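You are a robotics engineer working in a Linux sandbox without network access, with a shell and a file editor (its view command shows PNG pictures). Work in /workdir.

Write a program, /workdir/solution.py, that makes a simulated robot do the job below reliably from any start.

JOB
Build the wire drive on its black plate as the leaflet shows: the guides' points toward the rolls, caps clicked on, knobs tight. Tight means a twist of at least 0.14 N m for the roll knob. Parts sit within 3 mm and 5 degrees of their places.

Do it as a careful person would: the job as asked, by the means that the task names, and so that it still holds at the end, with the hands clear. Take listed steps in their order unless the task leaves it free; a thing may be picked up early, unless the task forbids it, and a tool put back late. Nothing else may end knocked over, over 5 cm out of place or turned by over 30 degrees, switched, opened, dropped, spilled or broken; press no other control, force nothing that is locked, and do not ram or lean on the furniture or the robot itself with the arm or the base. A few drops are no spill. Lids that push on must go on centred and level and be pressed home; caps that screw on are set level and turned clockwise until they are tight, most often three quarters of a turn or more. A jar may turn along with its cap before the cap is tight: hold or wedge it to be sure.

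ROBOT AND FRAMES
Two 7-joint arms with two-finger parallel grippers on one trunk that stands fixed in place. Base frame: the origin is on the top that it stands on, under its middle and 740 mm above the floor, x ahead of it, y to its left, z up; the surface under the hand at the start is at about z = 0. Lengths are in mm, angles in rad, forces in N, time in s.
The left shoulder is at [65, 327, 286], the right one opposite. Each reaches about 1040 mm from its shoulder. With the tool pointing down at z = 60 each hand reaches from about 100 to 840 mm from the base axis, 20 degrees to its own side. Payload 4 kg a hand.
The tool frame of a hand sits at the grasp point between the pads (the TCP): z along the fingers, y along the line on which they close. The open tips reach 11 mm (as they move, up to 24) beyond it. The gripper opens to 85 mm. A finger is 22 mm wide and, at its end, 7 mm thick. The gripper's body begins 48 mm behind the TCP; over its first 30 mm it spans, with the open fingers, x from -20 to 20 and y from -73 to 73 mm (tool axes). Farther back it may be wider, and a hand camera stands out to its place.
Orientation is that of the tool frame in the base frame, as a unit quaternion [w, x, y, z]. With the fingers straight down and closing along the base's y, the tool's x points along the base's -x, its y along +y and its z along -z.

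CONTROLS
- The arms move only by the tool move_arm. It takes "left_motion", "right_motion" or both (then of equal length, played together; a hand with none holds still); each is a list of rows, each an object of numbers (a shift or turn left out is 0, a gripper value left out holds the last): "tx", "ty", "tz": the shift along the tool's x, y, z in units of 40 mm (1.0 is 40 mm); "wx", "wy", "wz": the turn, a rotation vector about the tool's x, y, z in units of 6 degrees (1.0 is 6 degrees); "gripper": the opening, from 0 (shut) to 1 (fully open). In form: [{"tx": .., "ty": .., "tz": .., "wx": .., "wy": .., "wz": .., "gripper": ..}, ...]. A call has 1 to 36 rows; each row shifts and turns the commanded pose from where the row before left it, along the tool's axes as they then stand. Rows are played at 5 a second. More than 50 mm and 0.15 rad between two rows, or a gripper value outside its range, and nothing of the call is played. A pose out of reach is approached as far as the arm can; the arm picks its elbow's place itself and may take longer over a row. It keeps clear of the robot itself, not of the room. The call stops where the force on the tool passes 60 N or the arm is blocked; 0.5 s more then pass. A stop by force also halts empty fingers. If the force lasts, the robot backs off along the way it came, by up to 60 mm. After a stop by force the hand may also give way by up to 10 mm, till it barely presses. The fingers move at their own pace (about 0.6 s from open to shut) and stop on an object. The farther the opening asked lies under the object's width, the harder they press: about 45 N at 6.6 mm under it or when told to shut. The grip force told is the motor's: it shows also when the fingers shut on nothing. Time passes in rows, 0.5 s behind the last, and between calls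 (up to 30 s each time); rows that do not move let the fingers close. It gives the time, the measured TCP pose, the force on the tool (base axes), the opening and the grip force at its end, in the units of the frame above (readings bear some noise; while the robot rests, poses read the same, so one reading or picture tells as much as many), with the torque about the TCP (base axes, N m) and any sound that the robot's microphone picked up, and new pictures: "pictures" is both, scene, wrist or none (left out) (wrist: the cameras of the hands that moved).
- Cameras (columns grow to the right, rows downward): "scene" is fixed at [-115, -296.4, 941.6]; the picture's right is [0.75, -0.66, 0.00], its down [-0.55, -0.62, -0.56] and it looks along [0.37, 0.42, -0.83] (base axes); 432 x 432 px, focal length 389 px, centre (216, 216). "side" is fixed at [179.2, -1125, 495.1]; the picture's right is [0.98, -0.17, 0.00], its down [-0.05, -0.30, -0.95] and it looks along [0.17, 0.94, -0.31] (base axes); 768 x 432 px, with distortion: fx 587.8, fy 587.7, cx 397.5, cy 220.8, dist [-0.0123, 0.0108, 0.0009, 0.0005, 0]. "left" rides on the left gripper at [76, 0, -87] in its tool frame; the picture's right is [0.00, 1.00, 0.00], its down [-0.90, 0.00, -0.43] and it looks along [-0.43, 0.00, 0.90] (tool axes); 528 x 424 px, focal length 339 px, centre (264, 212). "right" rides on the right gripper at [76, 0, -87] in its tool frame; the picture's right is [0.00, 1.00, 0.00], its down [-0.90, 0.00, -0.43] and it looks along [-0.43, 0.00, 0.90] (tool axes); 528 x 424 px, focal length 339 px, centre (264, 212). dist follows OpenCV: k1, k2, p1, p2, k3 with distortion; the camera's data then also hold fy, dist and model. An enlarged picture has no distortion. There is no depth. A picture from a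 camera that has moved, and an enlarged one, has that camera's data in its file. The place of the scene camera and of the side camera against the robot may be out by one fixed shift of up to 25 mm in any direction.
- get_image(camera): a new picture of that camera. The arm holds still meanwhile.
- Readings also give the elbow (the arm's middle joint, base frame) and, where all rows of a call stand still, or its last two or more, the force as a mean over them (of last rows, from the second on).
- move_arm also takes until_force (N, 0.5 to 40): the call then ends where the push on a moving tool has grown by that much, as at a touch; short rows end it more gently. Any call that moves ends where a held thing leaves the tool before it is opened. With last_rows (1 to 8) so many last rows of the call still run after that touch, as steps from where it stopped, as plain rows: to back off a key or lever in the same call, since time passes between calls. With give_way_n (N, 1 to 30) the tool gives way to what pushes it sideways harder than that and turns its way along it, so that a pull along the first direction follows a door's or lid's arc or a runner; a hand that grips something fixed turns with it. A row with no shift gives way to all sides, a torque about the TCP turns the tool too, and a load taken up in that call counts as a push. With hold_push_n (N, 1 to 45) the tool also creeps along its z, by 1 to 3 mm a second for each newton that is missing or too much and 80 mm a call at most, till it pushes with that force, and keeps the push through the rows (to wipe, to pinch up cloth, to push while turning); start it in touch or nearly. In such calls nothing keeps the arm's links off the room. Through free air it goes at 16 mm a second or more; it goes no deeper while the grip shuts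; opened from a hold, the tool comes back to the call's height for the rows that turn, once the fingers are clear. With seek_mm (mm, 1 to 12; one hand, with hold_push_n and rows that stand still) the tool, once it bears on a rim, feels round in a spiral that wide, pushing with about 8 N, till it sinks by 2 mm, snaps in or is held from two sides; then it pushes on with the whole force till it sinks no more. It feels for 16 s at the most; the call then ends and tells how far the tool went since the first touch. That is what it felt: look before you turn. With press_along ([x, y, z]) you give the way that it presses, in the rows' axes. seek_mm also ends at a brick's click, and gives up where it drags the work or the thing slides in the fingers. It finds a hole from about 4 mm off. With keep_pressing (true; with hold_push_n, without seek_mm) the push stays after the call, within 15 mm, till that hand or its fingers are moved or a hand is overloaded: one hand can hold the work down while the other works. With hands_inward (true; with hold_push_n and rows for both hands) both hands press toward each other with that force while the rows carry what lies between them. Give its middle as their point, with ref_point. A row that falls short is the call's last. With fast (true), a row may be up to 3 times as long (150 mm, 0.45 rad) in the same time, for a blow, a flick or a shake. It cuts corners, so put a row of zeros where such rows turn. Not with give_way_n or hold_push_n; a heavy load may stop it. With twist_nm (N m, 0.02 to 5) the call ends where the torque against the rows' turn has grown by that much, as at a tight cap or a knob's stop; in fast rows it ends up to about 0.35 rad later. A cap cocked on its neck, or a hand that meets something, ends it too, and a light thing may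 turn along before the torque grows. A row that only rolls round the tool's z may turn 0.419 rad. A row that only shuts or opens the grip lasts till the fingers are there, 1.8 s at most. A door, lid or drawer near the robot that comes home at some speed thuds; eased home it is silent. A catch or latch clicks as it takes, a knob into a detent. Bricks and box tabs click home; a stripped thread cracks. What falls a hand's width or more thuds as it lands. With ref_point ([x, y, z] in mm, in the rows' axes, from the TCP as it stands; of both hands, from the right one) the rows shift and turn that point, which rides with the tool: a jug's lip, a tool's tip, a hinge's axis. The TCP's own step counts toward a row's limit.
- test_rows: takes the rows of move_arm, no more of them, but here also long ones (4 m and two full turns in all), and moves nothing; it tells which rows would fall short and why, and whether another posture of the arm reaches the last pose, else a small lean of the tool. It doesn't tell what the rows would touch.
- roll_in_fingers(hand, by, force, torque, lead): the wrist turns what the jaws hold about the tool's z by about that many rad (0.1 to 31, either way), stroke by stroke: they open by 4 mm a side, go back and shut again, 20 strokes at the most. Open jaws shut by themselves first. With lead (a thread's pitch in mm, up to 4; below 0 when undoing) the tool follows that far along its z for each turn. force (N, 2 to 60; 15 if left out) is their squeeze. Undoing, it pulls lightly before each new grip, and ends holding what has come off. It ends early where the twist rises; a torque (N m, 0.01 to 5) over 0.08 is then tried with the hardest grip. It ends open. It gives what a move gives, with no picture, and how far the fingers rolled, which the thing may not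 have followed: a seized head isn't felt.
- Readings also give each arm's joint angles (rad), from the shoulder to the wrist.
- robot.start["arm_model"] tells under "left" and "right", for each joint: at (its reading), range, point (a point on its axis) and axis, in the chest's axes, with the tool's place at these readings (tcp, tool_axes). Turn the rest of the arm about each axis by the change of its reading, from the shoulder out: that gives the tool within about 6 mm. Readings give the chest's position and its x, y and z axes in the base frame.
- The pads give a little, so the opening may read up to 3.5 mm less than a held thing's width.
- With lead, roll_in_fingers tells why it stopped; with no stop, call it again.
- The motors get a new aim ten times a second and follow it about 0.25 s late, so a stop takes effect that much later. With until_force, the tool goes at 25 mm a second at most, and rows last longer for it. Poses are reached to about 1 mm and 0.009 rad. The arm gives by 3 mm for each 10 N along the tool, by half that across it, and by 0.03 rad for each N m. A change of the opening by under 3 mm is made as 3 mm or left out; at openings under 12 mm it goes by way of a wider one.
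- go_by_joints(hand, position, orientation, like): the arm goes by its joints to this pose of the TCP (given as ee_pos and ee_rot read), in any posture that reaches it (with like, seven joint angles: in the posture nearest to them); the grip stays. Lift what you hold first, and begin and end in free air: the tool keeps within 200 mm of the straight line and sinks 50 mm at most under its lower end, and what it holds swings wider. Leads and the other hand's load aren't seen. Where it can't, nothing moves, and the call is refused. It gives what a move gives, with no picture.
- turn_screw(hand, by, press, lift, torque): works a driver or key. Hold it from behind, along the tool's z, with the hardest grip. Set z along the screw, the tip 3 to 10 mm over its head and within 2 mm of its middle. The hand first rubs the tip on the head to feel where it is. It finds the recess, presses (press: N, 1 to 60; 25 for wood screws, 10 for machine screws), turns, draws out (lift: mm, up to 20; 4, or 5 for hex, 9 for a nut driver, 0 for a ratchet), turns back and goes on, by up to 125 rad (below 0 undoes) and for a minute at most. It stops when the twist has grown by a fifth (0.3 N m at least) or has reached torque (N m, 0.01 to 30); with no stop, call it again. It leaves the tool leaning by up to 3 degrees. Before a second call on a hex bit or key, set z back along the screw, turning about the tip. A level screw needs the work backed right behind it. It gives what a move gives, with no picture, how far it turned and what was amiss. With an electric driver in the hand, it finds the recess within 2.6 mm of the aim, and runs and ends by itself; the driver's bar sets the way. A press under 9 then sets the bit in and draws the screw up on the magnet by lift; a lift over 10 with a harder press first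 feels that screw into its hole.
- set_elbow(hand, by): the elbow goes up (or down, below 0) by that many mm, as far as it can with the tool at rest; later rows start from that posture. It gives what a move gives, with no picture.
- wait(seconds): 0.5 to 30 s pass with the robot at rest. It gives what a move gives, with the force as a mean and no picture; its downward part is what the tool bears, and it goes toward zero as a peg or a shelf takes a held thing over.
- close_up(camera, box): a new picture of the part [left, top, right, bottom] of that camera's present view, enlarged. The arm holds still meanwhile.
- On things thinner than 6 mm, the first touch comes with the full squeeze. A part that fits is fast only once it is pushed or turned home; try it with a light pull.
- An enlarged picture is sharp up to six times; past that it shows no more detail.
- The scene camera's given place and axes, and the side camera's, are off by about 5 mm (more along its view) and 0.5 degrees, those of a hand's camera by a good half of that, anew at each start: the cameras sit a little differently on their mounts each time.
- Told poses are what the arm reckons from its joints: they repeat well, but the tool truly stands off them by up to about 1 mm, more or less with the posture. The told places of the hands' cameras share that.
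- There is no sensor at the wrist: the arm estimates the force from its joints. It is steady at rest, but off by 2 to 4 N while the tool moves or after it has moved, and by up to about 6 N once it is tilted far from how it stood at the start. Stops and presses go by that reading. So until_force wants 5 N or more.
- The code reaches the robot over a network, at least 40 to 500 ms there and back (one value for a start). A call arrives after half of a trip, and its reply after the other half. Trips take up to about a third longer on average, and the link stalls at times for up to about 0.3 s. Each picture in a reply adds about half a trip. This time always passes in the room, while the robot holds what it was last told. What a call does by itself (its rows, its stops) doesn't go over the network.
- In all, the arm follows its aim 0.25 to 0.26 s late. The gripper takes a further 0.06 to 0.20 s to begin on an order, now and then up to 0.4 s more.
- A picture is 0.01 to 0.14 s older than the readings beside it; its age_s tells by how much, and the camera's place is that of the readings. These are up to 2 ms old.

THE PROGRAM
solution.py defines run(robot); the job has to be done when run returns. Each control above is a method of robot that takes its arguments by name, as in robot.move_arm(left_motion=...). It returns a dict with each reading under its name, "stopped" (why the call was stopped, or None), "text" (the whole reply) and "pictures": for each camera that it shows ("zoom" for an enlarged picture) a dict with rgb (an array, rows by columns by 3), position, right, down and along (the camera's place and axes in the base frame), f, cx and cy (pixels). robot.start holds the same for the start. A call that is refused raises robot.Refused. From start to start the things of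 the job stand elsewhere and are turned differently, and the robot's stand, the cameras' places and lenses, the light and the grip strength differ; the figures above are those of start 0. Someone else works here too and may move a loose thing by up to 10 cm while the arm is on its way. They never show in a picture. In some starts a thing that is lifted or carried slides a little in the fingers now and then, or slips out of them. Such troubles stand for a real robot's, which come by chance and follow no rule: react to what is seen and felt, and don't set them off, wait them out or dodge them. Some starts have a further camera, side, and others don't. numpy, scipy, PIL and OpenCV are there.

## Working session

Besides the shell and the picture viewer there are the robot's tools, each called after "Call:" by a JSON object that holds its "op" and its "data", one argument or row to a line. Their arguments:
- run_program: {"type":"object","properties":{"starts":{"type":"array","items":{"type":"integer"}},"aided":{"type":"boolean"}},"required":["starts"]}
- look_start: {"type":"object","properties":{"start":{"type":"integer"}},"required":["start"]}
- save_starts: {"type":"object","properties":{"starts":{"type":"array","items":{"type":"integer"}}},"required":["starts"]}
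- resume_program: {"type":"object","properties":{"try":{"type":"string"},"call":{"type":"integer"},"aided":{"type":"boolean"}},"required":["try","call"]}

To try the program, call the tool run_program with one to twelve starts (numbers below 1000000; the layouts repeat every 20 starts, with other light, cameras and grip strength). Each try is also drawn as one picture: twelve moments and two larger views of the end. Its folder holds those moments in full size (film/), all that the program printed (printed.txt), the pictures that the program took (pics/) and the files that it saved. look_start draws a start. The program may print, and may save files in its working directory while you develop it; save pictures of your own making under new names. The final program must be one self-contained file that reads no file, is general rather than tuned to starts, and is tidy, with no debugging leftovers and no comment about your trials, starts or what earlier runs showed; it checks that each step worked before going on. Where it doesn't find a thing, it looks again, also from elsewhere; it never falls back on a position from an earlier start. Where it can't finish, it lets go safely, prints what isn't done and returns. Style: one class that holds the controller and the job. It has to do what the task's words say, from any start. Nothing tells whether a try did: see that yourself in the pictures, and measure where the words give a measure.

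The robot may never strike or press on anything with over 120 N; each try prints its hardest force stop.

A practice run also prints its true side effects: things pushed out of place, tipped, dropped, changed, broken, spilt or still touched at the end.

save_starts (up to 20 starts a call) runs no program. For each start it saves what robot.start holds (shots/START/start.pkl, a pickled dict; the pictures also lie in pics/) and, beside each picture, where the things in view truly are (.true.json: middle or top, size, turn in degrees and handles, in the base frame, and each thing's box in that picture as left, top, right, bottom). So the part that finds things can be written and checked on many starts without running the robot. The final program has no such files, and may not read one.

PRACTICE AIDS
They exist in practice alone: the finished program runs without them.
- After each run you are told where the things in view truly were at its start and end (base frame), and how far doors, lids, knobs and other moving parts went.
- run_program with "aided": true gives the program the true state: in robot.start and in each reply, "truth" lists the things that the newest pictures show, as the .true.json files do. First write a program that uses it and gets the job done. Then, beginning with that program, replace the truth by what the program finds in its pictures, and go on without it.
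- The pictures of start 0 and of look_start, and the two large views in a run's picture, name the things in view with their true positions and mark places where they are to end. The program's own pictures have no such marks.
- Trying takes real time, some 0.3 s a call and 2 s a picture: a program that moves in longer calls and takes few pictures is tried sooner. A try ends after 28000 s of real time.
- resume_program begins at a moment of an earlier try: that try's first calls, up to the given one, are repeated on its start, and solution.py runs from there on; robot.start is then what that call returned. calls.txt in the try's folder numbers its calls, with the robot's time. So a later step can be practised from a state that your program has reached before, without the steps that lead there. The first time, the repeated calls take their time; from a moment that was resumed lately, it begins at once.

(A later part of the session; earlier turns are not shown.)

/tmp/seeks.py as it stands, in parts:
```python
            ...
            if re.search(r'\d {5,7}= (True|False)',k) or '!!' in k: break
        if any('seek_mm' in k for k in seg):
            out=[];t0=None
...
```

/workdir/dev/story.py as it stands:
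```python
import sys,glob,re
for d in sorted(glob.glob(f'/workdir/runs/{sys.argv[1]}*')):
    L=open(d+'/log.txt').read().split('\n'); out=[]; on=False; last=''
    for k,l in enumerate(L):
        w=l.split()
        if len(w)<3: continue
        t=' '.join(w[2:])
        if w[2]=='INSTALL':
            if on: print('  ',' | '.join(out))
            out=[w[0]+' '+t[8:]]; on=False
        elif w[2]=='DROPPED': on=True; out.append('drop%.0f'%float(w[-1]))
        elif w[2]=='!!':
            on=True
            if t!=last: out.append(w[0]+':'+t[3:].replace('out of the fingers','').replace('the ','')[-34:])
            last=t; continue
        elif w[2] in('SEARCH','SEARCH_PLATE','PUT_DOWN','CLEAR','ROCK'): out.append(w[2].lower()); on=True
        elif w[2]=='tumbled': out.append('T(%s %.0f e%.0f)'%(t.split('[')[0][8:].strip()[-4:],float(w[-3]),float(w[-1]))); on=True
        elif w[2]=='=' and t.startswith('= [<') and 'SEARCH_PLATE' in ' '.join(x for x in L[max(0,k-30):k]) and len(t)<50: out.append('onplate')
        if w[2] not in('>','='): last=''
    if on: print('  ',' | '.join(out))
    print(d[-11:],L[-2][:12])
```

Call:
{"op": "run_program", "data": {
  "starts": [147,148,149,150,151,152,153,154,155,156,157,158]
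}}

```text
start 147: the program ran to its end; ended at 1223 s after 437 calls; force stops 0; side effects: none; picture: runs/051_start147/film.png
truly, at the start (base frame, mm): drive gear middle [303.0, 230.0, 12.0], turned -67.0 degrees; roll gear middle [218.0, 206.0, 12.0], turned -78.0 degrees; grooved feed roll middle [373.0, -114.0, 7.0], turned 24.0 degrees; roll gear middle [424.0, 345.0, 12.0], turned 19.0 degrees; grooved feed roll middle [283.0, -93.0, 7.0], turned 156.0 degrees; roll gear middle [190.0, 422.0, 12.0], turned 141.0 degrees; plain feed roll middle [114.0, 38.0, 7.0], turned 1.0 degrees; roll gear middle [248.0, 334.0, 12.0], turned 133.0 degrees; plain feed roll middle [385.0, -283.0, 7.0], turned 98.0 degrees; inlet wire guide middle [141.0, 155.0, 21.0], turned -71.0 degrees; middle wire guide middle [183.0, 348.0, 21.0], turned -90.0 degrees; outlet wire guide middle [408.0, 72.0, 21.0], turned 74.0 degrees; roll knob middle [169.0, -135.0, 14.0], turned 50.0 degrees; roll knob middle [88.0, -56.0, 14.0], turned -128.0 degrees; axle cap middle [284.0, -158.0, 8.0], turned -168.0 degrees; axle cap middle [346.0, -402.0, 8.0], turned 55.0 degrees
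truly, at the end (base frame, mm): drive gear middle [242.0, 40.0, 62.0], turned 0.0 degrees; roll gear middle [273.0, 75.0, 62.0], turned -77.0 degrees; grooved feed roll middle [273.0, 75.0, 67.0], turned 55.0 degrees; roll gear middle [274.0, 5.0, 62.0], turned 61.0 degrees; grooved feed roll middle [274.0, 4.0, 67.0], turned -114.0 degrees; roll gear middle [314.0, 5.0, 62.0], turned 80.0 degrees; plain feed roll middle [314.0, 5.0, 67.0], turned -89.0 degrees; roll gear middle [314.0, 75.0, 62.0], turned 164.0 degrees; plain feed roll middle [314.0, 75.0, 67.0], turned 68.0 degrees; inlet wire guide middle [294.0, 113.0, 71.0], turned -90.0 degrees; middle wire guide middle [294.0, 40.0, 71.0], turned -89.0 degrees; outlet wire guide middle [294.0, -33.0, 71.0], turned 90.0 degrees; roll knob middle [273.0, 75.0, 88.0], turned 52.0 degrees; roll knob middle [273.0, 5.0, 88.0], turned -149.0 degrees; axle cap middle [314.0, 5.0, 82.0], turned -108.0 degrees; axle cap middle [314.0, 75.0, 82.0], turned 54.0 degrees
calls 437 t 1222.8 cpu 35 troubles []

start 148: the program ran to its end; ended at 1150 s after 408 calls; force stops 0; side effects: none; picture: runs/051_start148/film.png
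truly, at the start (base frame, mm): drive gear middle [552.0, 404.0, 12.0], turned 139.0 degrees; roll gear middle [450.0, 232.0, 12.0], turned -105.0 degrees; grooved feed roll middle [261.0, -25.0, 7.0], turned 98.0 degrees; roll gear middle [224.0, 128.0, 12.0], turned -45.0 degrees; grooved feed roll middle [473.0, -294.0, 7.0], turned -89.0 degrees; roll gear middle [322.0, 483.0, 12.0], turned 19.0 degrees; plain feed roll middle [481.0, -182.0, 7.0], turned 75.0 degrees; roll gear middle [623.0, 519.0, 12.0], turned 58.0 degrees; plain feed roll middle [185.0, -87.0, 7.0], turned 81.0 degrees; inlet wire guide middle [325.0, 312.0, 21.0], turned -22.0 degrees; middle wire guide middle [306.0, 253.0, 21.0], turned -100.0 degrees; outlet wire guide middle [160.0, 391.0, 21.0], turned -48.0 degrees; roll knob middle [485.0, 140.0, 14.0], turned -131.0 degrees; roll knob middle [426.0, -357.0, 14.0], turned 151.0 degrees; axle cap middle [346.0, -348.0, 8.0], turned -8.0 degrees; axle cap middle [513.0, 41.0, 8.0], turned 34.0 degrees
truly, at the end (base frame, mm): drive gear middle [342.0, 90.0, 62.0], turned -180.0 degrees; roll gear middle [373.0, 125.0, 62.0], turned -135.0 degrees; grooved feed roll middle [374.0, 126.0, 67.0], turned 98.0 degrees; roll gear middle [415.0, 125.0, 62.0], turned -29.0 degrees; grooved feed roll middle [374.0, 55.0, 67.0], turned -89.0 degrees; roll gear middle [374.0, 55.0, 62.0], turned 33.0 degrees; plain feed roll middle [414.0, 56.0, 67.0], turned -180.0 degrees; roll gear middle [414.0, 55.0, 62.0], turned 14.0 degrees; plain feed roll middle [415.0, 125.0, 67.0], turned 81.0 degrees; inlet wire guide middle [394.0, 163.0, 71.0], turned -90.0 degrees; middle wire guide middle [394.0, 90.0, 71.0], turned -90.0 degrees; outlet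 wire guide middle [394.0, 17.0, 71.0], turned 90.0 degrees; roll knob middle [373.0, 55.0, 88.0], turned -128.0 degrees; roll knob middle [373.0, 125.0, 88.0], turned 153.0 degrees; axle cap middle [342.0, 90.0, 82.0], turned 7.0 degrees; axle cap middle [414.0, 55.0, 82.0], turned 34.0 degrees
Starting over with the right knob: the knob isn't where it was seen.
calls 408 t 1150.0 cpu 48 troubles []

start 149: the program ran to its end; ended at 1400 s after 521 calls; force stops 0; side effects: none; picture: runs/051_start149/film.png
truly, at the start (base frame, mm): drive gear middle [298.0, 284.0, 12.0], turned 66.0 degrees; roll gear middle [266.0, -218.0, 12.0], turned 151.0 degrees; grooved feed roll middle [292.0, -300.0, 7.0], turned -98.0 degrees; roll gear middle [227.0, 255.0, 12.0], turned 4.0 degrees; grooved feed roll middle [516.0, -34.0, 7.0], turned 113.0 degrees; roll gear middle [621.0, 302.0, 12.0], turned -140.0 degrees; plain feed roll middle [232.0, -47.0, 7.0], turned -147.0 degrees; roll gear middle [275.0, 76.0, 12.0], turned 38.0 degrees; plain feed roll middle [513.0, -384.0, 7.0], turned -77.0 degrees; inlet wire guide middle [211.0, 110.0, 21.0], turned 122.0 degrees; middle wire guide middle [466.0, 342.0, 21.0], turned -174.0 degrees; outlet wire guide middle [147.0, 345.0, 21.0], turned -90.0 degrees; roll knob middle [379.0, -223.0, 14.0], turned -165.0 degrees; roll knob middle [313.0, -137.0, 14.0], turned 55.0 degrees; axle cap middle [206.0, -386.0, 8.0], turned 129.0 degrees; axle cap middle [455.0, -245.0, 8.0], turned -106.0 degrees
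truly, at the end (base frame, mm): drive gear middle [342.0, -10.0, 62.0], turned 90.0 degrees; roll gear middle [415.0, 25.0, 62.0], turned 131.0 degrees; grooved feed roll middle [374.0, -45.0, 67.0], turned -158.0 degrees; roll gear middle [374.0, 25.0, 62.0], turned 34.0 degrees; grooved feed roll middle [374.0, 25.0, 67.0], turned 144.0 degrees; roll gear middle [414.0, -45.0, 62.0], turned -119.0 degrees; plain feed roll middle [415.0, 25.0, 67.0], turned -122.0 degrees; roll gear middle [374.0, -45.0, 62.0], turned 15.0 degrees; plain feed roll middle [414.0, -46.0, 67.0], turned 18.0 degrees; inlet wire guide middle [394.0, 64.0, 71.0], turned -90.0 degrees; middle wire guide middle [394.0, -10.0, 71.0], turned -90.0 degrees; outlet wire guide middle [394.0, -83.0, 71.0], turned 90.0 degrees; roll knob middle [374.0, -45.0, 88.0], turned -118.0 degrees; roll knob middle [373.0, 25.0, 88.0], turned 56.0 degrees; axle cap middle [342.0, -10.0, 82.0], turned 113.0 degrees; axle cap middle [414.0, 25.0, 82.0], turned -128.0 degrees
Starting over with the back left gear: the roll gear slipped out of the fingers.
Starting over with the back right gear: the fingers missed the roll gear.
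Starting over with the right plain roll: the plain roll slipped out of the fingers.
Starting over with the right plain roll: the plain roll slipped out of the fingers.
Starting over with the right plain roll: the plain roll slipped out of the fingers.
Starting over with the right plain roll: the plain roll slipped out of the fingers.
calls 521 t 1400.0 cpu 29 troubles []

start 150: the program ran to its end; ended at 1146 s after 427 calls; force stops 0; side effects: none; picture: runs/051_start150/film.png
truly, at the start (base frame, mm): drive gear middle [343.0, 213.0, 12.0], turned -113.0 degrees; roll gear middle [171.0, 84.0, 12.0], turned -29.0 degrees; grooved feed roll middle [145.0, 7.0, 7.0], turned -77.0 degrees; roll gear middle [421.0, 283.0, 12.0], turned 176.0 degrees; grooved feed roll middle [233.0, -432.0, 7.0], turned 98.0 degrees; roll gear middle [422.0, 82.0, 12.0], turned -84.0 degrees; plain feed roll middle [153.0, -117.0, 7.0], turned -102.0 degrees; roll gear middle [265.0, 149.0, 12.0], turned -48.0 degrees; plain feed roll middle [52.0, -110.0, 7.0], turned -159.0 degrees; inlet wire guide middle [288.0, 285.0, 21.0], turned 141.0 degrees; middle wire guide middle [233.0, 367.0, 21.0], turned -31.0 degrees; outlet wire guide middle [161.0, 170.0, 21.0], turned -172.0 degrees; roll knob middle [408.0, -459.0, 14.0], turned 65.0 degrees; roll knob middle [204.0, 8.0, 14.0], turned 87.0 degrees; axle cap middle [251.0, -178.0, 8.0], turned 68.0 degrees; axle cap middle [164.0, -189.0, 8.0], turned -5.0 degrees
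truly, at the end (base frame, mm): drive gear middle [292.0, -10.0, 62.0], turned -90.0 degrees; roll gear middle [324.0, -45.0, 62.0], turned -60.0 degrees; grooved feed roll middle [324.0, 24.0, 67.0], turned -48.0 degrees; roll gear middle [365.0, 25.0, 62.0], turned 146.0 degrees; grooved feed roll middle [324.0, -45.0, 67.0], turned 169.0 degrees; roll gear middle [365.0, -45.0, 62.0], turned -83.0 degrees; plain feed roll middle [365.0, 25.0, 67.0], turned -135.0 degrees; roll gear middle [324.0, 25.0, 62.0], turned -21.0 degrees; plain feed roll middle [365.0, -44.0, 67.0], turned -70.0 degrees; inlet wire guide middle [344.0, 63.0, 71.0], turned -90.0 degrees; middle wire guide middle [344.0, -10.0, 71.0], turned -90.0 degrees; outlet wire guide middle [344.0, -82.0, 71.0], turned 90.0 degrees; roll knob middle [324.0, -45.0, 88.0], turned 139.0 degrees; roll knob middle [323.0, 25.0, 88.0], turned 73.0 degrees; axle cap middle [292.0, -10.0, 82.0], turned 69.0 degrees; axle cap middle [365.0, -45.0, 82.0], turned 71.0 degrees
Starting over with the middle guide: the middle guide isn't where it was seen.
calls 427 t 1146.4 cpu 34 troubles []

start 151: the program ran to its end; ended at 1077 s after 399 calls; force stops 0; side effects: none; picture: runs/051_start151/film.png
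truly, at the start (base frame, mm): drive gear middle [459.0, 328.0, 12.0], turned -76.0 degrees; roll gear middle [490.0, 34.0, 12.0], turned 16.0 degrees; grooved feed roll middle [306.0, -175.0, 7.0], turned 8.0 degrees; roll gear middle [475.0, 436.0, 12.0], turned -79.0 degrees; grooved feed roll middle [515.0, -242.0, 7.0], turned 21.0 degrees; roll gear middle [361.0, 377.0, 12.0], turned 72.0 degrees; plain feed roll middle [386.0, -219.0, 7.0], turned 81.0 degrees; roll gear middle [362.0, 158.0, 12.0], turned 43.0 degrees; plain feed roll middle [283.0, -368.0, 7.0], turned 134.0 degrees; inlet wire guide middle [207.0, 242.0, 21.0], turned 136.0 degrees; middle wire guide middle [223.0, 83.0, 21.0], turned -139.0 degrees; outlet wire guide middle [91.0, 198.0, 21.0], turned -28.0 degrees; roll knob middle [506.0, -331.0, 14.0], turned -46.0 degrees; roll knob middle [442.0, -223.0, 14.0], turned 3.0 degrees; axle cap middle [382.0, -420.0, 8.0], turned 170.0 degrees; axle cap middle [451.0, -381.0, 8.0], turned -36.0 degrees
truly, at the end (base frame, mm): drive gear middle [342.0, -10.0, 62.0], turned -90.0 degrees; roll gear middle [415.0, -45.0, 62.0], turned 1.0 degrees; grooved feed roll middle [374.0, 26.0, 67.0], turned -24.0 degrees; roll gear middle [415.0, 26.0, 62.0], turned -34.0 degrees; grooved feed roll middle [373.0, -46.0, 67.0], turned 126.0 degrees; roll gear middle [373.0, -45.0, 62.0], turned 117.0 degrees; plain feed roll middle [415.0, 26.0, 67.0], turned 83.0 degrees; roll gear middle [374.0, 26.0, 62.0], turned 43.0 degrees; plain feed roll middle [415.0, -46.0, 67.0], turned -148.0 degrees; inlet wire guide middle [394.0, 63.0, 71.0], turned -90.0 degrees; middle wire guide middle [394.0, -10.0, 71.0], turned 90.0 degrees; outlet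 wire guide middle [394.0, -82.0, 71.0], turned 90.0 degrees; roll knob middle [374.0, -45.0, 88.0], turned -44.0 degrees; roll knob middle [373.0, 25.0, 88.0], turned 6.0 degrees; axle cap middle [414.0, 25.0, 82.0], turned 169.0 degrees; axle cap middle [415.0, -45.0, 82.0], turned -37.0 degrees
calls 399 t 1077.4 cpu 24 troubles []

start 152: the program ran to its end; ended at 1238 s after 403 calls; force stops 0; side effects: none; picture: runs/051_start152/film.png
truly, at the start (base frame, mm): drive gear middle [243.0, 56.0, 12.0], turned -127.0 degrees; roll gear middle [500.0, 318.0, 12.0], turned -88.0 degrees; grooved feed roll middle [261.0, -144.0, 7.0], turned -135.0 degrees; roll gear middle [274.0, 171.0, 12.0], turned -15.0 degrees; grooved feed roll middle [437.0, -289.0, 7.0], turned 114.0 degrees; roll gear middle [485.0, 82.0, 12.0], turned 65.0 degrees; plain feed roll middle [132.0, -237.0, 7.0], turned 87.0 degrees; roll gear middle [417.0, 174.0, 12.0], turned -123.0 degrees; plain feed roll middle [186.0, -392.0, 7.0], turned -126.0 degrees; inlet wire guide middle [533.0, 381.0, 21.0], turned -127.0 degrees; middle wire guide middle [433.0, 255.0, 21.0], turned 93.0 degrees; outlet wire guide middle [409.0, 324.0, 21.0], turned 136.0 degrees; roll knob middle [308.0, -295.0, 14.0], turned -62.0 degrees; roll knob middle [342.0, -469.0, 14.0], turned -139.0 degrees; axle cap middle [587.0, -356.0, 8.0], turned 79.0 degrees; axle cap middle [374.0, -168.0, 8.0], turned 180.0 degrees
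truly, at the end (base frame, mm): drive gear middle [342.0, -10.0, 62.0], turned -90.0 degrees; roll gear middle [415.0, -45.0, 62.0], turned -115.0 degrees; grooved feed roll middle [374.0, 25.0, 67.0], turned -136.0 degrees; roll gear middle [374.0, 25.0, 62.0], turned 15.0 degrees; grooved feed roll middle [374.0, -44.0, 67.0], turned -142.0 degrees; roll gear middle [414.0, 25.0, 62.0], turned 65.0 degrees; plain feed roll middle [414.0, 25.0, 67.0], turned 87.0 degrees; roll gear middle [373.0, -45.0, 62.0], turned -153.0 degrees; plain feed roll middle [415.0, -45.0, 67.0], turned -170.0 degrees; inlet wire guide middle [394.0, 63.0, 71.0], turned -90.0 degrees; middle wire guide middle [394.0, -10.0, 71.0], turned 90.0 degrees; outlet wire guide middle [394.0, -83.0, 71.0], turned 90.0 degrees; roll knob middle [374.0, -45.0, 88.0], turned -62.0 degrees; roll knob middle [373.0, 25.0, 88.0], turned -138.0 degrees; axle cap middle [342.0, -10.0, 82.0], turned 139.0 degrees; axle cap middle [415.0, -45.0, 82.0], turned 179.0 degrees
Starting over with the right plain roll: the fingers missed the plain roll.
Starting over with the right knob: the knob isn't where it was seen.
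calls 403 t 1237.3 cpu 42 troubles []

start 153: the program ran to its end; ended at 1259 s after 484 calls; force stops 0; side effects: none; picture: runs/051_start153/film.png
truly, at the start (base frame, mm): drive gear middle [330.0, 349.0, 12.0], turned 87.0 degrees; roll gear middle [313.0, 501.0, 12.0], turned -98.0 degrees; grooved feed roll middle [280.0, -139.0, 7.0], turned -130.0 degrees; roll gear middle [547.0, 271.0, 12.0], turned 147.0 degrees; grooved feed roll middle [349.0, -143.0, 7.0], turned -87.0 degrees; roll gear middle [251.0, 26.0, 12.0], turned -62.0 degrees; plain feed roll middle [166.0, -252.0, 7.0], turned -149.0 degrees; roll gear middle [156.0, 92.0, 12.0], turned 146.0 degrees; plain feed roll middle [389.0, -245.0, 7.0], turned -119.0 degrees; inlet wire guide middle [458.0, 242.0, 21.0], turned -5.0 degrees; middle wire guide middle [401.0, 482.0, 21.0], turned -69.0 degrees; outlet wire guide middle [272.0, 232.0, 21.0], turned 123.0 degrees; roll knob middle [450.0, -57.0, 14.0], turned 92.0 degrees; roll knob middle [487.0, -206.0, 14.0], turned -71.0 degrees; axle cap middle [127.0, -74.0, 8.0], turned -70.0 degrees; axle cap middle [254.0, -39.0, 8.0], turned 78.0 degrees
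truly, at the end (base frame, mm): drive gear middle [342.0, 90.0, 62.0], turned 90.0 degrees; roll gear middle [373.0, 55.0, 62.0], turned -108.0 degrees; grooved feed roll middle [373.0, 126.0, 67.0], turned -101.0 degrees; roll gear middle [414.0, 125.0, 62.0], turned 147.0 degrees; grooved feed roll middle [373.0, 55.0, 67.0], turned -86.0 degrees; roll gear middle [373.0, 126.0, 62.0], turned -15.0 degrees; plain feed roll middle [414.0, 56.0, 67.0], turned -154.0 degrees; roll gear middle [414.0, 55.0, 62.0], turned 163.0 degrees; plain feed roll middle [414.0, 126.0, 67.0], turned -89.0 degrees; inlet wire guide middle [394.0, 163.0, 71.0], turned -90.0 degrees; middle wire guide middle [394.0, 91.0, 71.0], turned -90.0 degrees; outlet wire guide middle [394.0, 17.0, 71.0], turned 90.0 degrees; roll knob middle [373.0, 125.0, 88.0], turned 92.0 degrees; roll knob middle [373.0, 55.0, 88.0], turned -24.0 degrees; axle cap middle [414.0, 55.0, 82.0], turned -24.0 degrees; axle cap middle [414.0, 125.0, 82.0], turned 47.0 degrees
Starting over with the front right gear: the roll gear slipped out of the fingers.
Starting over with the front right gear: the roll gear slipped out of the fingers.
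Starting over with the right plain roll: the plain roll slipped out of the fingers.
Starting over with the inlet guide: the inlet guide doesn't go in.
calls 484 t 1259.1 cpu 68 troubles []

start 154: the program ran to its end; ended at 1194 s after 429 calls; force stops 0; side effects: none; picture: runs/051_start154/film.png
truly, at the start (base frame, mm): drive gear middle [342.0, 186.0, 12.0], turned 32.0 degrees; roll gear middle [242.0, 59.0, 12.0], turned -133.0 degrees; grooved feed roll middle [116.0, -230.0, 7.0], turned 51.0 degrees; roll gear middle [107.0, 7.0, 12.0], turned 72.0 degrees; grooved feed roll middle [147.0, -146.0, 7.0], turned 112.0 degrees; roll gear middle [206.0, 245.0, 12.0], turned 98.0 degrees; plain feed roll middle [355.0, -400.0, 7.0], turned 62.0 degrees; roll gear middle [338.0, 94.0, 12.0], turned 164.0 degrees; plain feed roll middle [283.0, -370.0, 7.0], turned 151.0 degrees; inlet wire guide middle [374.0, 324.0, 21.0], turned 131.0 degrees; middle wire guide middle [27.0, 106.0, 21.0], turned -33.0 degrees; outlet wire guide middle [255.0, 160.0, 21.0], turned 84.0 degrees; roll knob middle [252.0, -254.0, 14.0], turned -129.0 degrees; roll knob middle [183.0, -236.0, 14.0], turned 28.0 degrees; axle cap middle [469.0, -401.0, 8.0], turned 134.0 degrees; axle cap middle [302.0, -254.0, 8.0], turned -179.0 degrees
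truly, at the end (base frame, mm): drive gear middle [243.0, -110.0, 62.0], turned 0.0 degrees; roll gear middle [274.0, -145.0, 62.0], turned -162.0 degrees; grooved feed roll middle [274.0, -146.0, 67.0], turned 35.0 degrees; roll gear middle [315.0, -145.0, 62.0], turned 76.0 degrees; grooved feed roll middle [273.0, -75.0, 67.0], turned 142.0 degrees; roll gear middle [314.0, -75.0, 62.0], turned 98.0 degrees; plain feed roll middle [314.0, -76.0, 67.0], turned 62.0 degrees; roll gear middle [273.0, -75.0, 62.0], turned -121.0 degrees; plain feed roll middle [315.0, -145.0, 67.0], turned -167.0 degrees; inlet wire guide middle [294.0, -37.0, 71.0], turned -90.0 degrees; middle wire guide middle [294.0, -110.0, 71.0], turned -90.0 degrees; outlet wire guide middle [294.0, -183.0, 71.0], turned 90.0 degrees; roll knob middle [274.0, -75.0, 88.0], turned -128.0 degrees; roll knob middle [274.0, -145.0, 88.0], turned 28.0 degrees; axle cap middle [315.0, -75.0, 82.0], turned 134.0 degrees; axle cap middle [242.0, -110.0, 82.0], turned -179.0 degrees
calls 429 t 1194.1 cpu 28 troubles []

start 155: the program ran to its end; ended at 1182 s after 462 calls; force stops 0; side effects: none; picture: runs/051_start155/film.png
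truly, at the start (base frame, mm): drive gear middle [559.0, 266.0, 12.0], turned 29.0 degrees; roll gear middle [251.0, 96.0, 12.0], turned -49.0 degrees; grooved feed roll middle [261.0, -215.0, 7.0], turned -36.0 degrees; roll gear middle [437.0, 423.0, 12.0], turned -89.0 degrees; grooved feed roll middle [189.0, -299.0, 7.0], turned -97.0 degrees; roll gear middle [220.0, 427.0, 12.0], turned 53.0 degrees; plain feed roll middle [187.0, -61.0, 7.0], turned -17.0 degrees; roll gear middle [232.0, 16.0, 12.0], turned 163.0 degrees; plain feed roll middle [377.0, -213.0, 7.0], turned -40.0 degrees; inlet wire guide middle [381.0, 171.0, 21.0], turned 58.0 degrees; middle wire guide middle [307.0, 160.0, 21.0], turned 114.0 degrees; outlet wire guide middle [337.0, 238.0, 21.0], turned 161.0 degrees; roll knob middle [197.0, -196.0, 14.0], turned -162.0 degrees; roll knob middle [482.0, -265.0, 14.0], turned -99.0 degrees; axle cap middle [213.0, -425.0, 8.0], turned -34.0 degrees; axle cap middle [352.0, -355.0, 8.0], turned -37.0 degrees
truly, at the end (base frame, mm): drive gear middle [342.0, -10.0, 62.0], turned 0.0 degrees; roll gear middle [374.0, -45.0, 62.0], turned 32.0 degrees; grooved feed roll middle [374.0, 24.0, 67.0], turned 145.0 degrees; roll gear middle [414.0, 25.0, 62.0], turned -50.0 degrees; grooved feed roll middle [374.0, -45.0, 67.0], turned -68.0 degrees; roll gear middle [415.0, -45.0, 62.0], turned 10.0 degrees; plain feed roll middle [415.0, -45.0, 67.0], turned -13.0 degrees; roll gear middle [374.0, 25.0, 62.0], turned 164.0 degrees; plain feed roll middle [414.0, 25.0, 67.0], turned -34.0 degrees; inlet wire guide middle [394.0, 63.0, 71.0], turned -90.0 degrees; middle wire guide middle [394.0, -10.0, 71.0], turned 90.0 degrees;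 outlet wire guide middle [394.0, -83.0, 71.0], turned 90.0 degrees; roll knob middle [373.0, 25.0, 88.0], turned -162.0 degrees; roll knob middle [373.0, -45.0, 88.0], turned -53.0 degrees; axle cap middle [342.0, -10.0, 82.0], turned -34.0 degrees; axle cap middle [414.0, -45.0, 82.0], turned -37.0 degrees
Starting over with the left plain roll: the plain roll doesn't go in.
calls 462 t 1181.6 cpu 25 troubles []

start 156: the program ran to its end; ended at 1329 s after 468 calls; force stops 0; side effects: none; picture: runs/051_start156/film.png
truly, at the start (base frame, mm): drive gear middle [542.0, 197.0, 12.0], turned 145.0 degrees; roll gear middle [410.0, 218.0, 12.0], turned 42.0 degrees; grooved feed roll middle [130.0, -144.0, 7.0], turned -120.0 degrees; roll gear middle [186.0, 47.0, 12.0], turned 163.0 degrees; grooved feed roll middle [272.0, -306.0, 7.0], turned 15.0 degrees; roll gear middle [486.0, 297.0, 12.0], turned 84.0 degrees; plain feed roll middle [214.0, -121.0, 7.0], turned -175.0 degrees; roll gear middle [345.0, 387.0, 12.0], turned -98.0 degrees; plain feed roll middle [420.0, -247.0, 7.0], turned -85.0 degrees; inlet wire guide middle [280.0, 421.0, 21.0], turned 49.0 degrees; middle wire guide middle [372.0, 316.0, 21.0], turned 56.0 degrees; outlet wire guide middle [609.0, 295.0, 21.0], turned 18.0 degrees; roll knob middle [491.0, -200.0, 14.0], turned 142.0 degrees; roll knob middle [486.0, -119.0, 14.0], turned -49.0 degrees; axle cap middle [269.0, -200.0, 8.0], turned -53.0 degrees; axle cap middle [220.0, -376.0, 8.0], turned 134.0 degrees
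truly, at the end (base frame, mm): drive gear middle [342.0, -10.0, 62.0], turned 180.0 degrees; roll gear middle [374.0, 25.0, 62.0], turned 38.0 degrees; grooved feed roll middle [374.0, 25.0, 67.0], turned 75.0 degrees; roll gear middle [414.0, 25.0, 62.0], turned 104.0 degrees; grooved feed roll middle [373.0, -45.0, 67.0], turned 13.0 degrees; roll gear middle [373.0, -45.0, 62.0], turned 113.0 degrees; plain feed roll middle [414.0, 25.0, 67.0], turned -145.0 degrees; roll gear middle [415.0, -45.0, 62.0], turned -99.0 degrees; plain feed roll middle [415.0, -45.0, 67.0], turned -10.0 degrees; inlet wire guide middle [394.0, 63.0, 71.0], turned -90.0 degrees; middle wire guide middle [394.0, -10.0, 71.0], turned 90.0 degrees; outlet wire guide middle [394.0, -83.0, 71.0], turned 90.0 degrees; roll knob middle [373.0, 25.0, 88.0], turned -170.0 degrees; roll knob middle [374.0, -45.0, 88.0], turned -46.0 degrees; axle cap middle [415.0, -45.0, 82.0], turned 7.0 degrees; axle cap middle [342.0, -10.0, 82.0], turned 134.0 degrees
Starting over with the drive gear: the drive gear doesn't sit as it should.
Starting over with the front left gear: the fingers missed the roll gear.
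calls 468 t 1329.0 cpu 56 troubles []

start 157: the program ran to its end; ended at 1556 s after 530 calls; force stops 0; side effects: none; picture: runs/051_start157/film.png
truly, at the start (base frame, mm): drive gear middle [143.0, 166.0, 12.0], turned 69.0 degrees; roll gear middle [409.0, 38.0, 12.0], turned -170.0 degrees; grooved feed roll middle [191.0, -187.0, 7.0], turned 166.0 degrees; roll gear middle [156.0, 326.0, 12.0], turned 62.0 degrees; grooved feed roll middle [133.0, 17.0, 7.0], turned -111.0 degrees; roll gear middle [370.0, 295.0, 12.0], turned -46.0 degrees; plain feed roll middle [157.0, -448.0, 7.0], turned 103.0 degrees; roll gear middle [345.0, 207.0, 12.0], turned 91.0 degrees; plain feed roll middle [136.0, -117.0, 7.0], turned -28.0 degrees; inlet wire guide middle [251.0, 245.0, 21.0], turned 87.0 degrees; middle wire guide middle [184.0, 92.0, 21.0], turned 69.0 degrees; outlet wire guide middle [291.0, 376.0, 21.0], turned 8.0 degrees; roll knob middle [476.0, -296.0, 14.0], turned 17.0 degrees; roll knob middle [393.0, -76.0, 14.0], turned 169.0 degrees; axle cap middle [261.0, -237.0, 8.0], turned 83.0 degrees; axle cap middle [333.0, -473.0, 8.0], turned 74.0 degrees
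truly, at the end (base frame, mm): drive gear middle [242.0, -10.0, 62.0], turned 90.0 degrees; roll gear middle [274.0, 25.0, 62.0], turned -156.0 degrees; grooved feed roll middle [274.0, -45.0, 67.0], turned 168.0 degrees; roll gear middle [315.0, -45.0, 62.0], turned -9.0 degrees; grooved feed roll middle [274.0, 25.0, 67.0], turned -100.0 degrees; roll gear middle [315.0, 25.0, 62.0], turned -76.0 degrees; plain feed roll middle [315.0, -46.0, 67.0], turned 178.0 degrees; roll gear middle [274.0, -45.0, 62.0], turned 62.0 degrees; plain feed roll middle [314.0, 25.0, 67.0], turned 63.0 degrees; inlet wire guide middle [294.0, 63.0, 71.0], turned -90.0 degrees; middle wire guide middle [294.0, -10.0, 71.0], turned -90.0 degrees; outlet wire guide middle [294.0, -83.0, 71.0], turned 90.0 degrees; roll knob middle [273.0, -45.0, 88.0], turned 17.0 degrees; roll knob middle [273.0, 25.0, 88.0], turned 171.0 degrees; axle cap middle [314.0, 25.0, 82.0], turned 100.0 degrees; axle cap middle [242.0, -10.0, 82.0], turned 89.0 degrees
Starting over with the back right gear: the fingers missed the roll gear.
Starting over with the back right gear: what was taken for a roll gear is a knob.
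Starting over with the back right gear: what was taken for a roll gear is a knob.
Starting over with the back right gear: there is no room round the roll gear.
Starting over with the back right gear: there is no room round the roll gear.
Starting over with the back right gear: the roll gear isn't where it was seen.
calls 530 t 1556.3 cpu 200 troubles []

start 158: the program ran to its end; ended at 1247 s after 454 calls; force stops 0; side effects: none; picture: runs/051_start158/film.png
truly, at the start (base frame, mm): drive gear middle [334.0, 112.0, 12.0], turned -137.0 degrees; roll gear middle [396.0, 357.0, 12.0], turned -160.0 degrees; grooved feed roll middle [487.0, -150.0, 7.0], turned 38.0 degrees; roll gear middle [127.0, 85.0, 12.0], turned 0.0 degrees; grooved feed roll middle [154.0, -268.0, 7.0], turned -141.0 degrees; roll gear middle [284.0, 225.0, 12.0], turned -175.0 degrees; plain feed roll middle [199.0, -111.0, 7.0], turned -174.0 degrees; roll gear middle [137.0, 224.0, 12.0], turned 122.0 degrees; plain feed roll middle [397.0, -486.0, 7.0], turned 51.0 degrees; inlet wire guide middle [450.0, 54.0, 21.0], turned -95.0 degrees; middle wire guide middle [483.0, 143.0, 21.0], turned 173.0 degrees; outlet wire guide middle [493.0, -80.0, 21.0], turned 118.0 degrees; roll knob middle [352.0, -297.0, 14.0], turned -113.0 degrees; roll knob middle [148.0, -402.0, 14.0], turned -23.0 degrees; axle cap middle [174.0, -181.0, 8.0], turned -60.0 degrees; axle cap middle [423.0, -334.0, 8.0], turned 96.0 degrees
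truly, at the end (base frame, mm): drive gear middle [342.0, -110.0, 62.0], turned -90.0 degrees; roll gear middle [415.0, -75.0, 62.0], turned 170.0 degrees; grooved feed roll middle [374.0, -145.0, 67.0], turned -101.0 degrees; roll gear middle [374.0, -75.0, 62.0], turned 15.0 degrees; grooved feed roll middle [374.0, -75.0, 67.0], turned -51.0 degrees; roll gear middle [374.0, -145.0, 62.0], turned 154.0 degrees; plain feed roll middle [415.0, -145.0, 67.0], turned 21.0 degrees; roll gear middle [415.0, -145.0, 62.0], turned 122.0 degrees; plain feed roll middle [415.0, -75.0, 67.0], turned 65.0 degrees; inlet wire guide middle [394.0, -37.0, 71.0], turned -90.0 degrees; middle wire guide middle [394.0, -110.0, 71.0], turned -89.0 degrees; outlet wire guide middle [394.0, -183.0, 71.0], turned 90.0 degrees; roll knob middle [374.0, -75.0, 88.0], turned -65.0 degrees; roll knob middle [374.0, -145.0, 88.0], turned -19.0 degrees; axle cap middle [342.0, -110.0, 82.0], turned -30.0 degrees; axle cap middle [415.0, -145.0, 82.0], turned 96.0 degrees
calls 454 t 1246.7 cpu 32 troubles []
```

```bash
cd /workdir && python3 dev/story.py 051 | cut -c1-330; sed -i "s/if any('seek_mm' in k for k in seg):/if any('seek_mm' in k or \"'hold_push_n': 8\" in k for k in seg):/" /tmp/seeks.py; python3 /tmp/seeks.py 051
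```

```text
   132 back right gear | put_down
   272 middle guide | put_down
   398 right knob | put_down
51_start147  437 1222.8 
   277 outlet guide | put_down
   381 right knob | T(gear 74 e5) | T(knob 76 e8) | 384:knob isn't where it was seen
51_start148  408 1150.0 
   110 back left gear | 123:roll gear slipped 
   146 back right gear | 156:fingers missed roll gear | put_down
   215 right plain roll | 227:plain roll slipped  | 238:plain roll slipped  | 250:plain roll slipped  | 262:plain roll slipped 
   305 right grooved roll | rock
   373 outlet guide | put_down
   443 drive gear's cap | put_down
51_start149  521 1400.0 
   207 right grooved roll | put_down
   263 middle guide | 270:ddle guide isn't where it was seen | put_down
51_start150  427 1146.4 
   170 right plain roll | put_down
51_start151  399 1077.4 
   167 right plain roll | 175:fingers missed plain roll
   198 left grooved roll | rock
   376 right knob | T(gear 75 e12) | T(knob 103 e16) | 379:knob isn't where it was seen
51_start152  403 1237.3 
   91 front right gear | T(gear 0 e39) | T(knob 28 e22) | 99:roll gear slipped  | T(gear 0 e37) | T(knob 29 e15) | 110:roll gear slipped 
   194 right plain roll | 207:plain roll slipped 
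   269 inlet guide | rock | 287:inlet guide doesn't go in | put_down | clear
   408 drive gear's cap | put_down
51_start153  484 1259.1 
   124 back right gear | put_down
   180 right plain roll | put_down
   279 middle guide | put_down
51_start154  429 1194.1 
   127 back right gear | put_down
   164 left plain roll | rock | 182:plain roll doesn't go in | put_down | clear
   384 drive gear's cap | put_down
51_start155  462 1181.6 
   51 drive gear | 73:rive gear doesn't sit as it should | clear | put_down
   106 front left gear | 114:fingers missed roll gear
   135 front right gear | T(gear 0 e32) | T(knob 29 e13)
   281 inlet guide | put_down
   394 drive gear's cap | put_down
51_start156  468 1329.0 
   128 back right gear | 139:fingers missed roll gear | search_plate | 154:as taken for a roll gear is a knob | search_plate | 172:as taken for a roll gear is a knob | search_plate | T(gear 106 e19) | T(knob 104 e18) | 189:there is no room round roll gear | T(gear 106 e14) | T(knob 102 e14) | 198:there is no room round roll gear
   280 right plain roll | T(roll 0 e90) | put_down
   335 right grooved roll | rock
   398 outlet guide | put_down
51_start157  530 1556.3 
   193 left grooved roll | put_down
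   227 right grooved roll | put_down | rock
   304 outlet guide | put_down
   415 right knob | put_down
51_start158  454 1246.7 
start147 plain roll   entry 14 creep z13.7 F[-0.9 -0.3 0.8] | press z13.6 | seek z0.2 4s xy1.8 [-2.0, -0.9, -13.4] | press z0.0 True
start147 plain roll   entry 14 creep z13.6 F[-1.6 -1.4 0.4] | press z13.4 | seek z0.0 5s xy2.3 [-2.4, -0.6, -13.1] | press z-0.1 True
start147 grooved roll entry 14 creep z13.5 F[-1.2 2.3 2.6] | press z13.5 | seek z-0.1 5s xy1.5 [-1.7, -0.1, -13.5] | press z-0.2 True
start147 knob         entry 12 creep z11.0 F[-1.1 1.1 2.3] | press z6.3 | press z6.3 True
start148 plain roll   entry 14 creep z13.4 F[-0.4 -2.5 0.9] | press z13.4 | seek z0.1 5s xy1.6 [-2.0, -0.5, -13.6] | press z0.1 True
start148 grooved roll entry 14 creep z13.6 F[0.3 -2.3 2.2] | press z13.6 | seek z-0.1 4s xy1.0 [0.0, -1.5, -13.6] | press z-0.3 True
start149 roll gear    entry 36 creep z24.2 F[1.2 -0.8 1.1] | press z24.2 | seek z0.0 5s xy0.8 [-0.9, -1.3, -24.2] | press z-0.2 True
start149 roll gear    entry 33 creep z21.6 F[-0.4 -2.1 -1.0] | press z11.1 | seek z-0.7 18s xy2.2 [-1.4, -0.8, -0.9] | press z-0.7 True
start149 plain roll   entry 14 creep z13.5 F[-1.4 -0.7 -0.3] | press z13.3 | seek z0.1 8s xy2.1 [-2.0, 1.1, -13.3] | press z-0.2 True
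start149 plain roll   entry 14 creep z13.5 F[-0.7 -0.6 1.2] | press z6.4 | seek z0.1 7s xy1.6 [-1.4, -1.0, 0.0] | press z-0.2 True
start149 grooved roll entry 14 creep z13.4 F[0.1 -0.7 1.3] | press z12.4 | seek z-0.1 5s xy1.4 [-2.0, -1.2, -12.6] | press z-0.5 True
start149 grooved roll entry 14 creep z13.5 F[0.3 -0.9 0.9] | press z12.6 | seek z4.4 4s xy0.8 [-1.5, 0.4, -8.2] | rock z-0.8 | press z-0.8 True
start150 roll gear    entry 36 creep z24.4 F[0.2 0.5 1.2] | press z24.3 | seek z0.0 5s xy0.6 [-1.6, -0.1, -24.3] | press z0.0 True
start150 roll gear    entry 33 creep z24.1 F[0.2 -0.3 1.3] | press z24.1 | seek z-0.2 5s xy1.1 [-1.5, -1.4, -24.4] | press z-0.2 True
start150 grooved roll entry 14 creep z13.4 F[0.3 0.3 0.7] | press z13.4 | seek z-0.5 10s xy0.4 [0.4, 0.1, -13.9] | press z-0.5 True
start150 grooved roll entry 14 creep z13.2 F[0.2 0.0 0.9] | press z13.2 | seek z-0.3 12s xy1.0 [0.4, 1.3, -13.6] | press z-0.7 True
start151 roll gear    entry 36 creep z24.0 F[1.8 0.3 -0.7] | press z23.6 | seek z-0.3 5s xy1.5 [-1.5, 2.3, -23.9] | press z-0.4 True
start151 roll gear    entry 33 creep z18.3 F[1.4 1.8 -3.7] | press z3.3 | press z0.0 True
start151 plain roll   entry 14 creep z13.5 F[0.0 0.6 1.9] | press z13.5 | seek z0.1 6s xy1.8 [-0.6, 2.1, -13.4] | press z-0.3 True
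start151 plain roll   entry 14 creep z13.4 F[1.9 -0.6 0.2] | press z13.1 | seek z-0.4 4s xy1.3 [-2.0, 0.5, -13.1] | press z-0.5 True
start151 grooved roll entry 14 creep z13.8 F[3.2 -0.3 -0.6] | press z13.8 | seek z0.1 10s xy1.4 [1.2, 1.4, -13.5] | press z-0.3 True
start151 grooved roll entry 14 creep z13.5 F[-0.3 1.0 2.3] | press z13.4 | seek z0.2 4s xy1.3 [-0.8, -1.3, -13.3] | press z0.0 True
start151 cap          entry 9 creep z8.9 F[-0.5 0.7 1.2] | press z2.9 | press z0.3 True
start151 knob         entry 12 creep z11.8 F[-0.8 1.2 0.5] | press z11.8 | seek z5.9 6s xy1.5 [-0.4, -2.2, -5.7] | press z5.9 True
start152 plain roll   entry 14 creep z13.4 F[0.5 -1.0 1.0] | press z7.7 | seek z-1.8 18s xy1.3 [0.8, -0.9, -1.7] | press z-1.8 True
start152 grooved roll entry 14 creep z13.4 F[-0.2 -0.1 0.7] | press z13.2 | seek z7.5 4s xy0.4 [-0.3, -0.4, -5.7] | rock z-1.4 | press z-1.4 True
start152 grooved roll entry 14 creep z13.2 F[-1.8 1.0 2.8] | press z13.2 | seek z-0.2 3s xy0.5 [-0.3, 0.7, -13.6] | press z-0.2 True
start153 roll gear    entry 36 creep z24.4 F[-1.1 2.5 -0.1] | press z23.9 | seek z-1.7 19s xy1.2 [0.3, -0.3, -2.0] | press z-1.7 True
start153 plain roll   entry 14 creep z13.4 F[-0.7 -0.3 1.9] | press z13.4 | seek z-0.2 5s xy1.9 [-2.6, -0.8, -13.7] | press z-0.5 True
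start153 plain roll   entry 14 creep z13.3 F[-0.8 0.5 -0.4] | press z4.7 | seek z-2.1 17s xy0.5 [0.0, 0.3, -2.0] | press z-2.1 True
start153 grooved roll entry 14 creep z13.7 F[0.0 1.0 -1.2] | press z7.3 | seek z-1.3 9s xy1.0 [0.1, 0.9, -5.4] | press z-1.6 True
start153 inlet guide  entry 14 creep z4.4 F[0.5 3.1 1.1] | press z4.2 | seek z4.0 17s xy1.3 [0.8, 0.5, -0.3] | rock z4.0 False
start153 cap          entry 9 creep z6.7 F[2.5 0.1 1.3] | press z1.5 | press z-0.1 True
start154 roll gear    entry 33 creep z23.7 F[-2.0 -1.1 0.4] | press z17.6 | seek z-0.1 7s xy1.6 [0.1, -0.8, -0.2] | press z-0.1 True
start154 plain roll   entry 14 creep z13.5 F[-1.7 0.1 0.1] | press z13.5 | seek z-0.2 4s xy2.1 [-1.4, -1.5, -13.6] | press z-0.4 True
start154 plain roll   entry 14 creep z13.5 F[-0.2 0.9 0.3] | press z4.9 | seek z-0.7 18s xy0.7 [-0.2, 0.4, -0.9] | press z-0.7 True
start154 grooved roll entry 14 creep z13.5 F[-0.9 0.2 1.3] | press z13.4 | seek z-0.1 3s xy0.9 [-0.7, -0.4, -13.4] | press z-0.1 True
start154 grooved roll entry 14 creep z13.2 F[-0.8 0.8 1.6] | press z7.6 | seek z-1.1 18s xy1.0 [-0.2, -0.5, -0.9] | press z-1.2 True
start155 plain roll   entry 14 creep z13.5 F[1.8 -0.8 0.6] | press z13.3 | seek z6.6 17s xy0.7 [-0.6, 0.5, -6.8] | rock z5.3 False
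start155 plain roll   entry 14 creep z13.6 F[2.6 -3.6 0.5] | press z13.5 | seek z-0.4 4s xy2.3 [-2.9, 0.2, -13.9] | press z-0.5 True
start155 plain roll   entry 14 creep z12.9 F[2.7 1.4 1.9] | press z8.0 | seek z-0.3 2s xy0.5 [0.0, -0.5, -6.0] | press z-0.3 True
start155 grooved roll entry 14 creep z13.4 F[-1.5 0.8 0.7] | press z8.4 | seek z-3.3 18s xy1.7 [1.6, 0.0, -2.6] | press z-3.3 True
start156 plain roll   entry 14 creep z13.6 F[-0.6 -0.3 1.0] | press z13.5 | seek z-0.1 5s xy1.9 [-2.6, 0.0, -13.5] | press z-0.2 True
start156 grooved roll entry 14 creep z13.6 F[-0.5 -0.2 0.9] | press z13.3 | seek z0.1 4s xy0.2 [0.3, 0.2, -13.5] | press z-0.2 True
start157 grooved roll entry 14 creep z13.6 F[1.9 -1.2 0.8] | press z13.6 | seek z-0.7 10s xy1.6 [1.1, 1.5, -14.3] | press z-0.7 True
start157 grooved roll entry 14 creep z13.6 F[1.5 -1.2 2.1] | press z12.2 | seek z4.9 3s xy0.8 [-1.3, 0.6, -7.5] | rock z-1.3 | press z-1.3 True
start157 knob         entry 12 creep z11.6 F[-0.3 -0.1 0.2] | press z6.6 | press z6.6 True
start158 plain roll   entry 14 creep z13.7 F[-0.9 0.6 2.2] | press z13.3 | seek z3.5 3s xy0.7 [-1.1, -0.4, -9.7] | press z-0.4 True
start158 grooved roll entry 14 creep z13.3 F[-1.7 1.2 0.7] | press z12.2 | seek z7.0 8s xy0.4 [-1.0, 0.4, -5.2] | rock z-1.7 | press z-1.7 True
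Counter({'roll gear': 48, 'cap': 36, 'plain roll': 25, 'grooved roll': 24, 'knob': 24, 'drive gear': 13, 'inlet guide': 13, 'middle guide': 12, 'outlet guide': 12})
```

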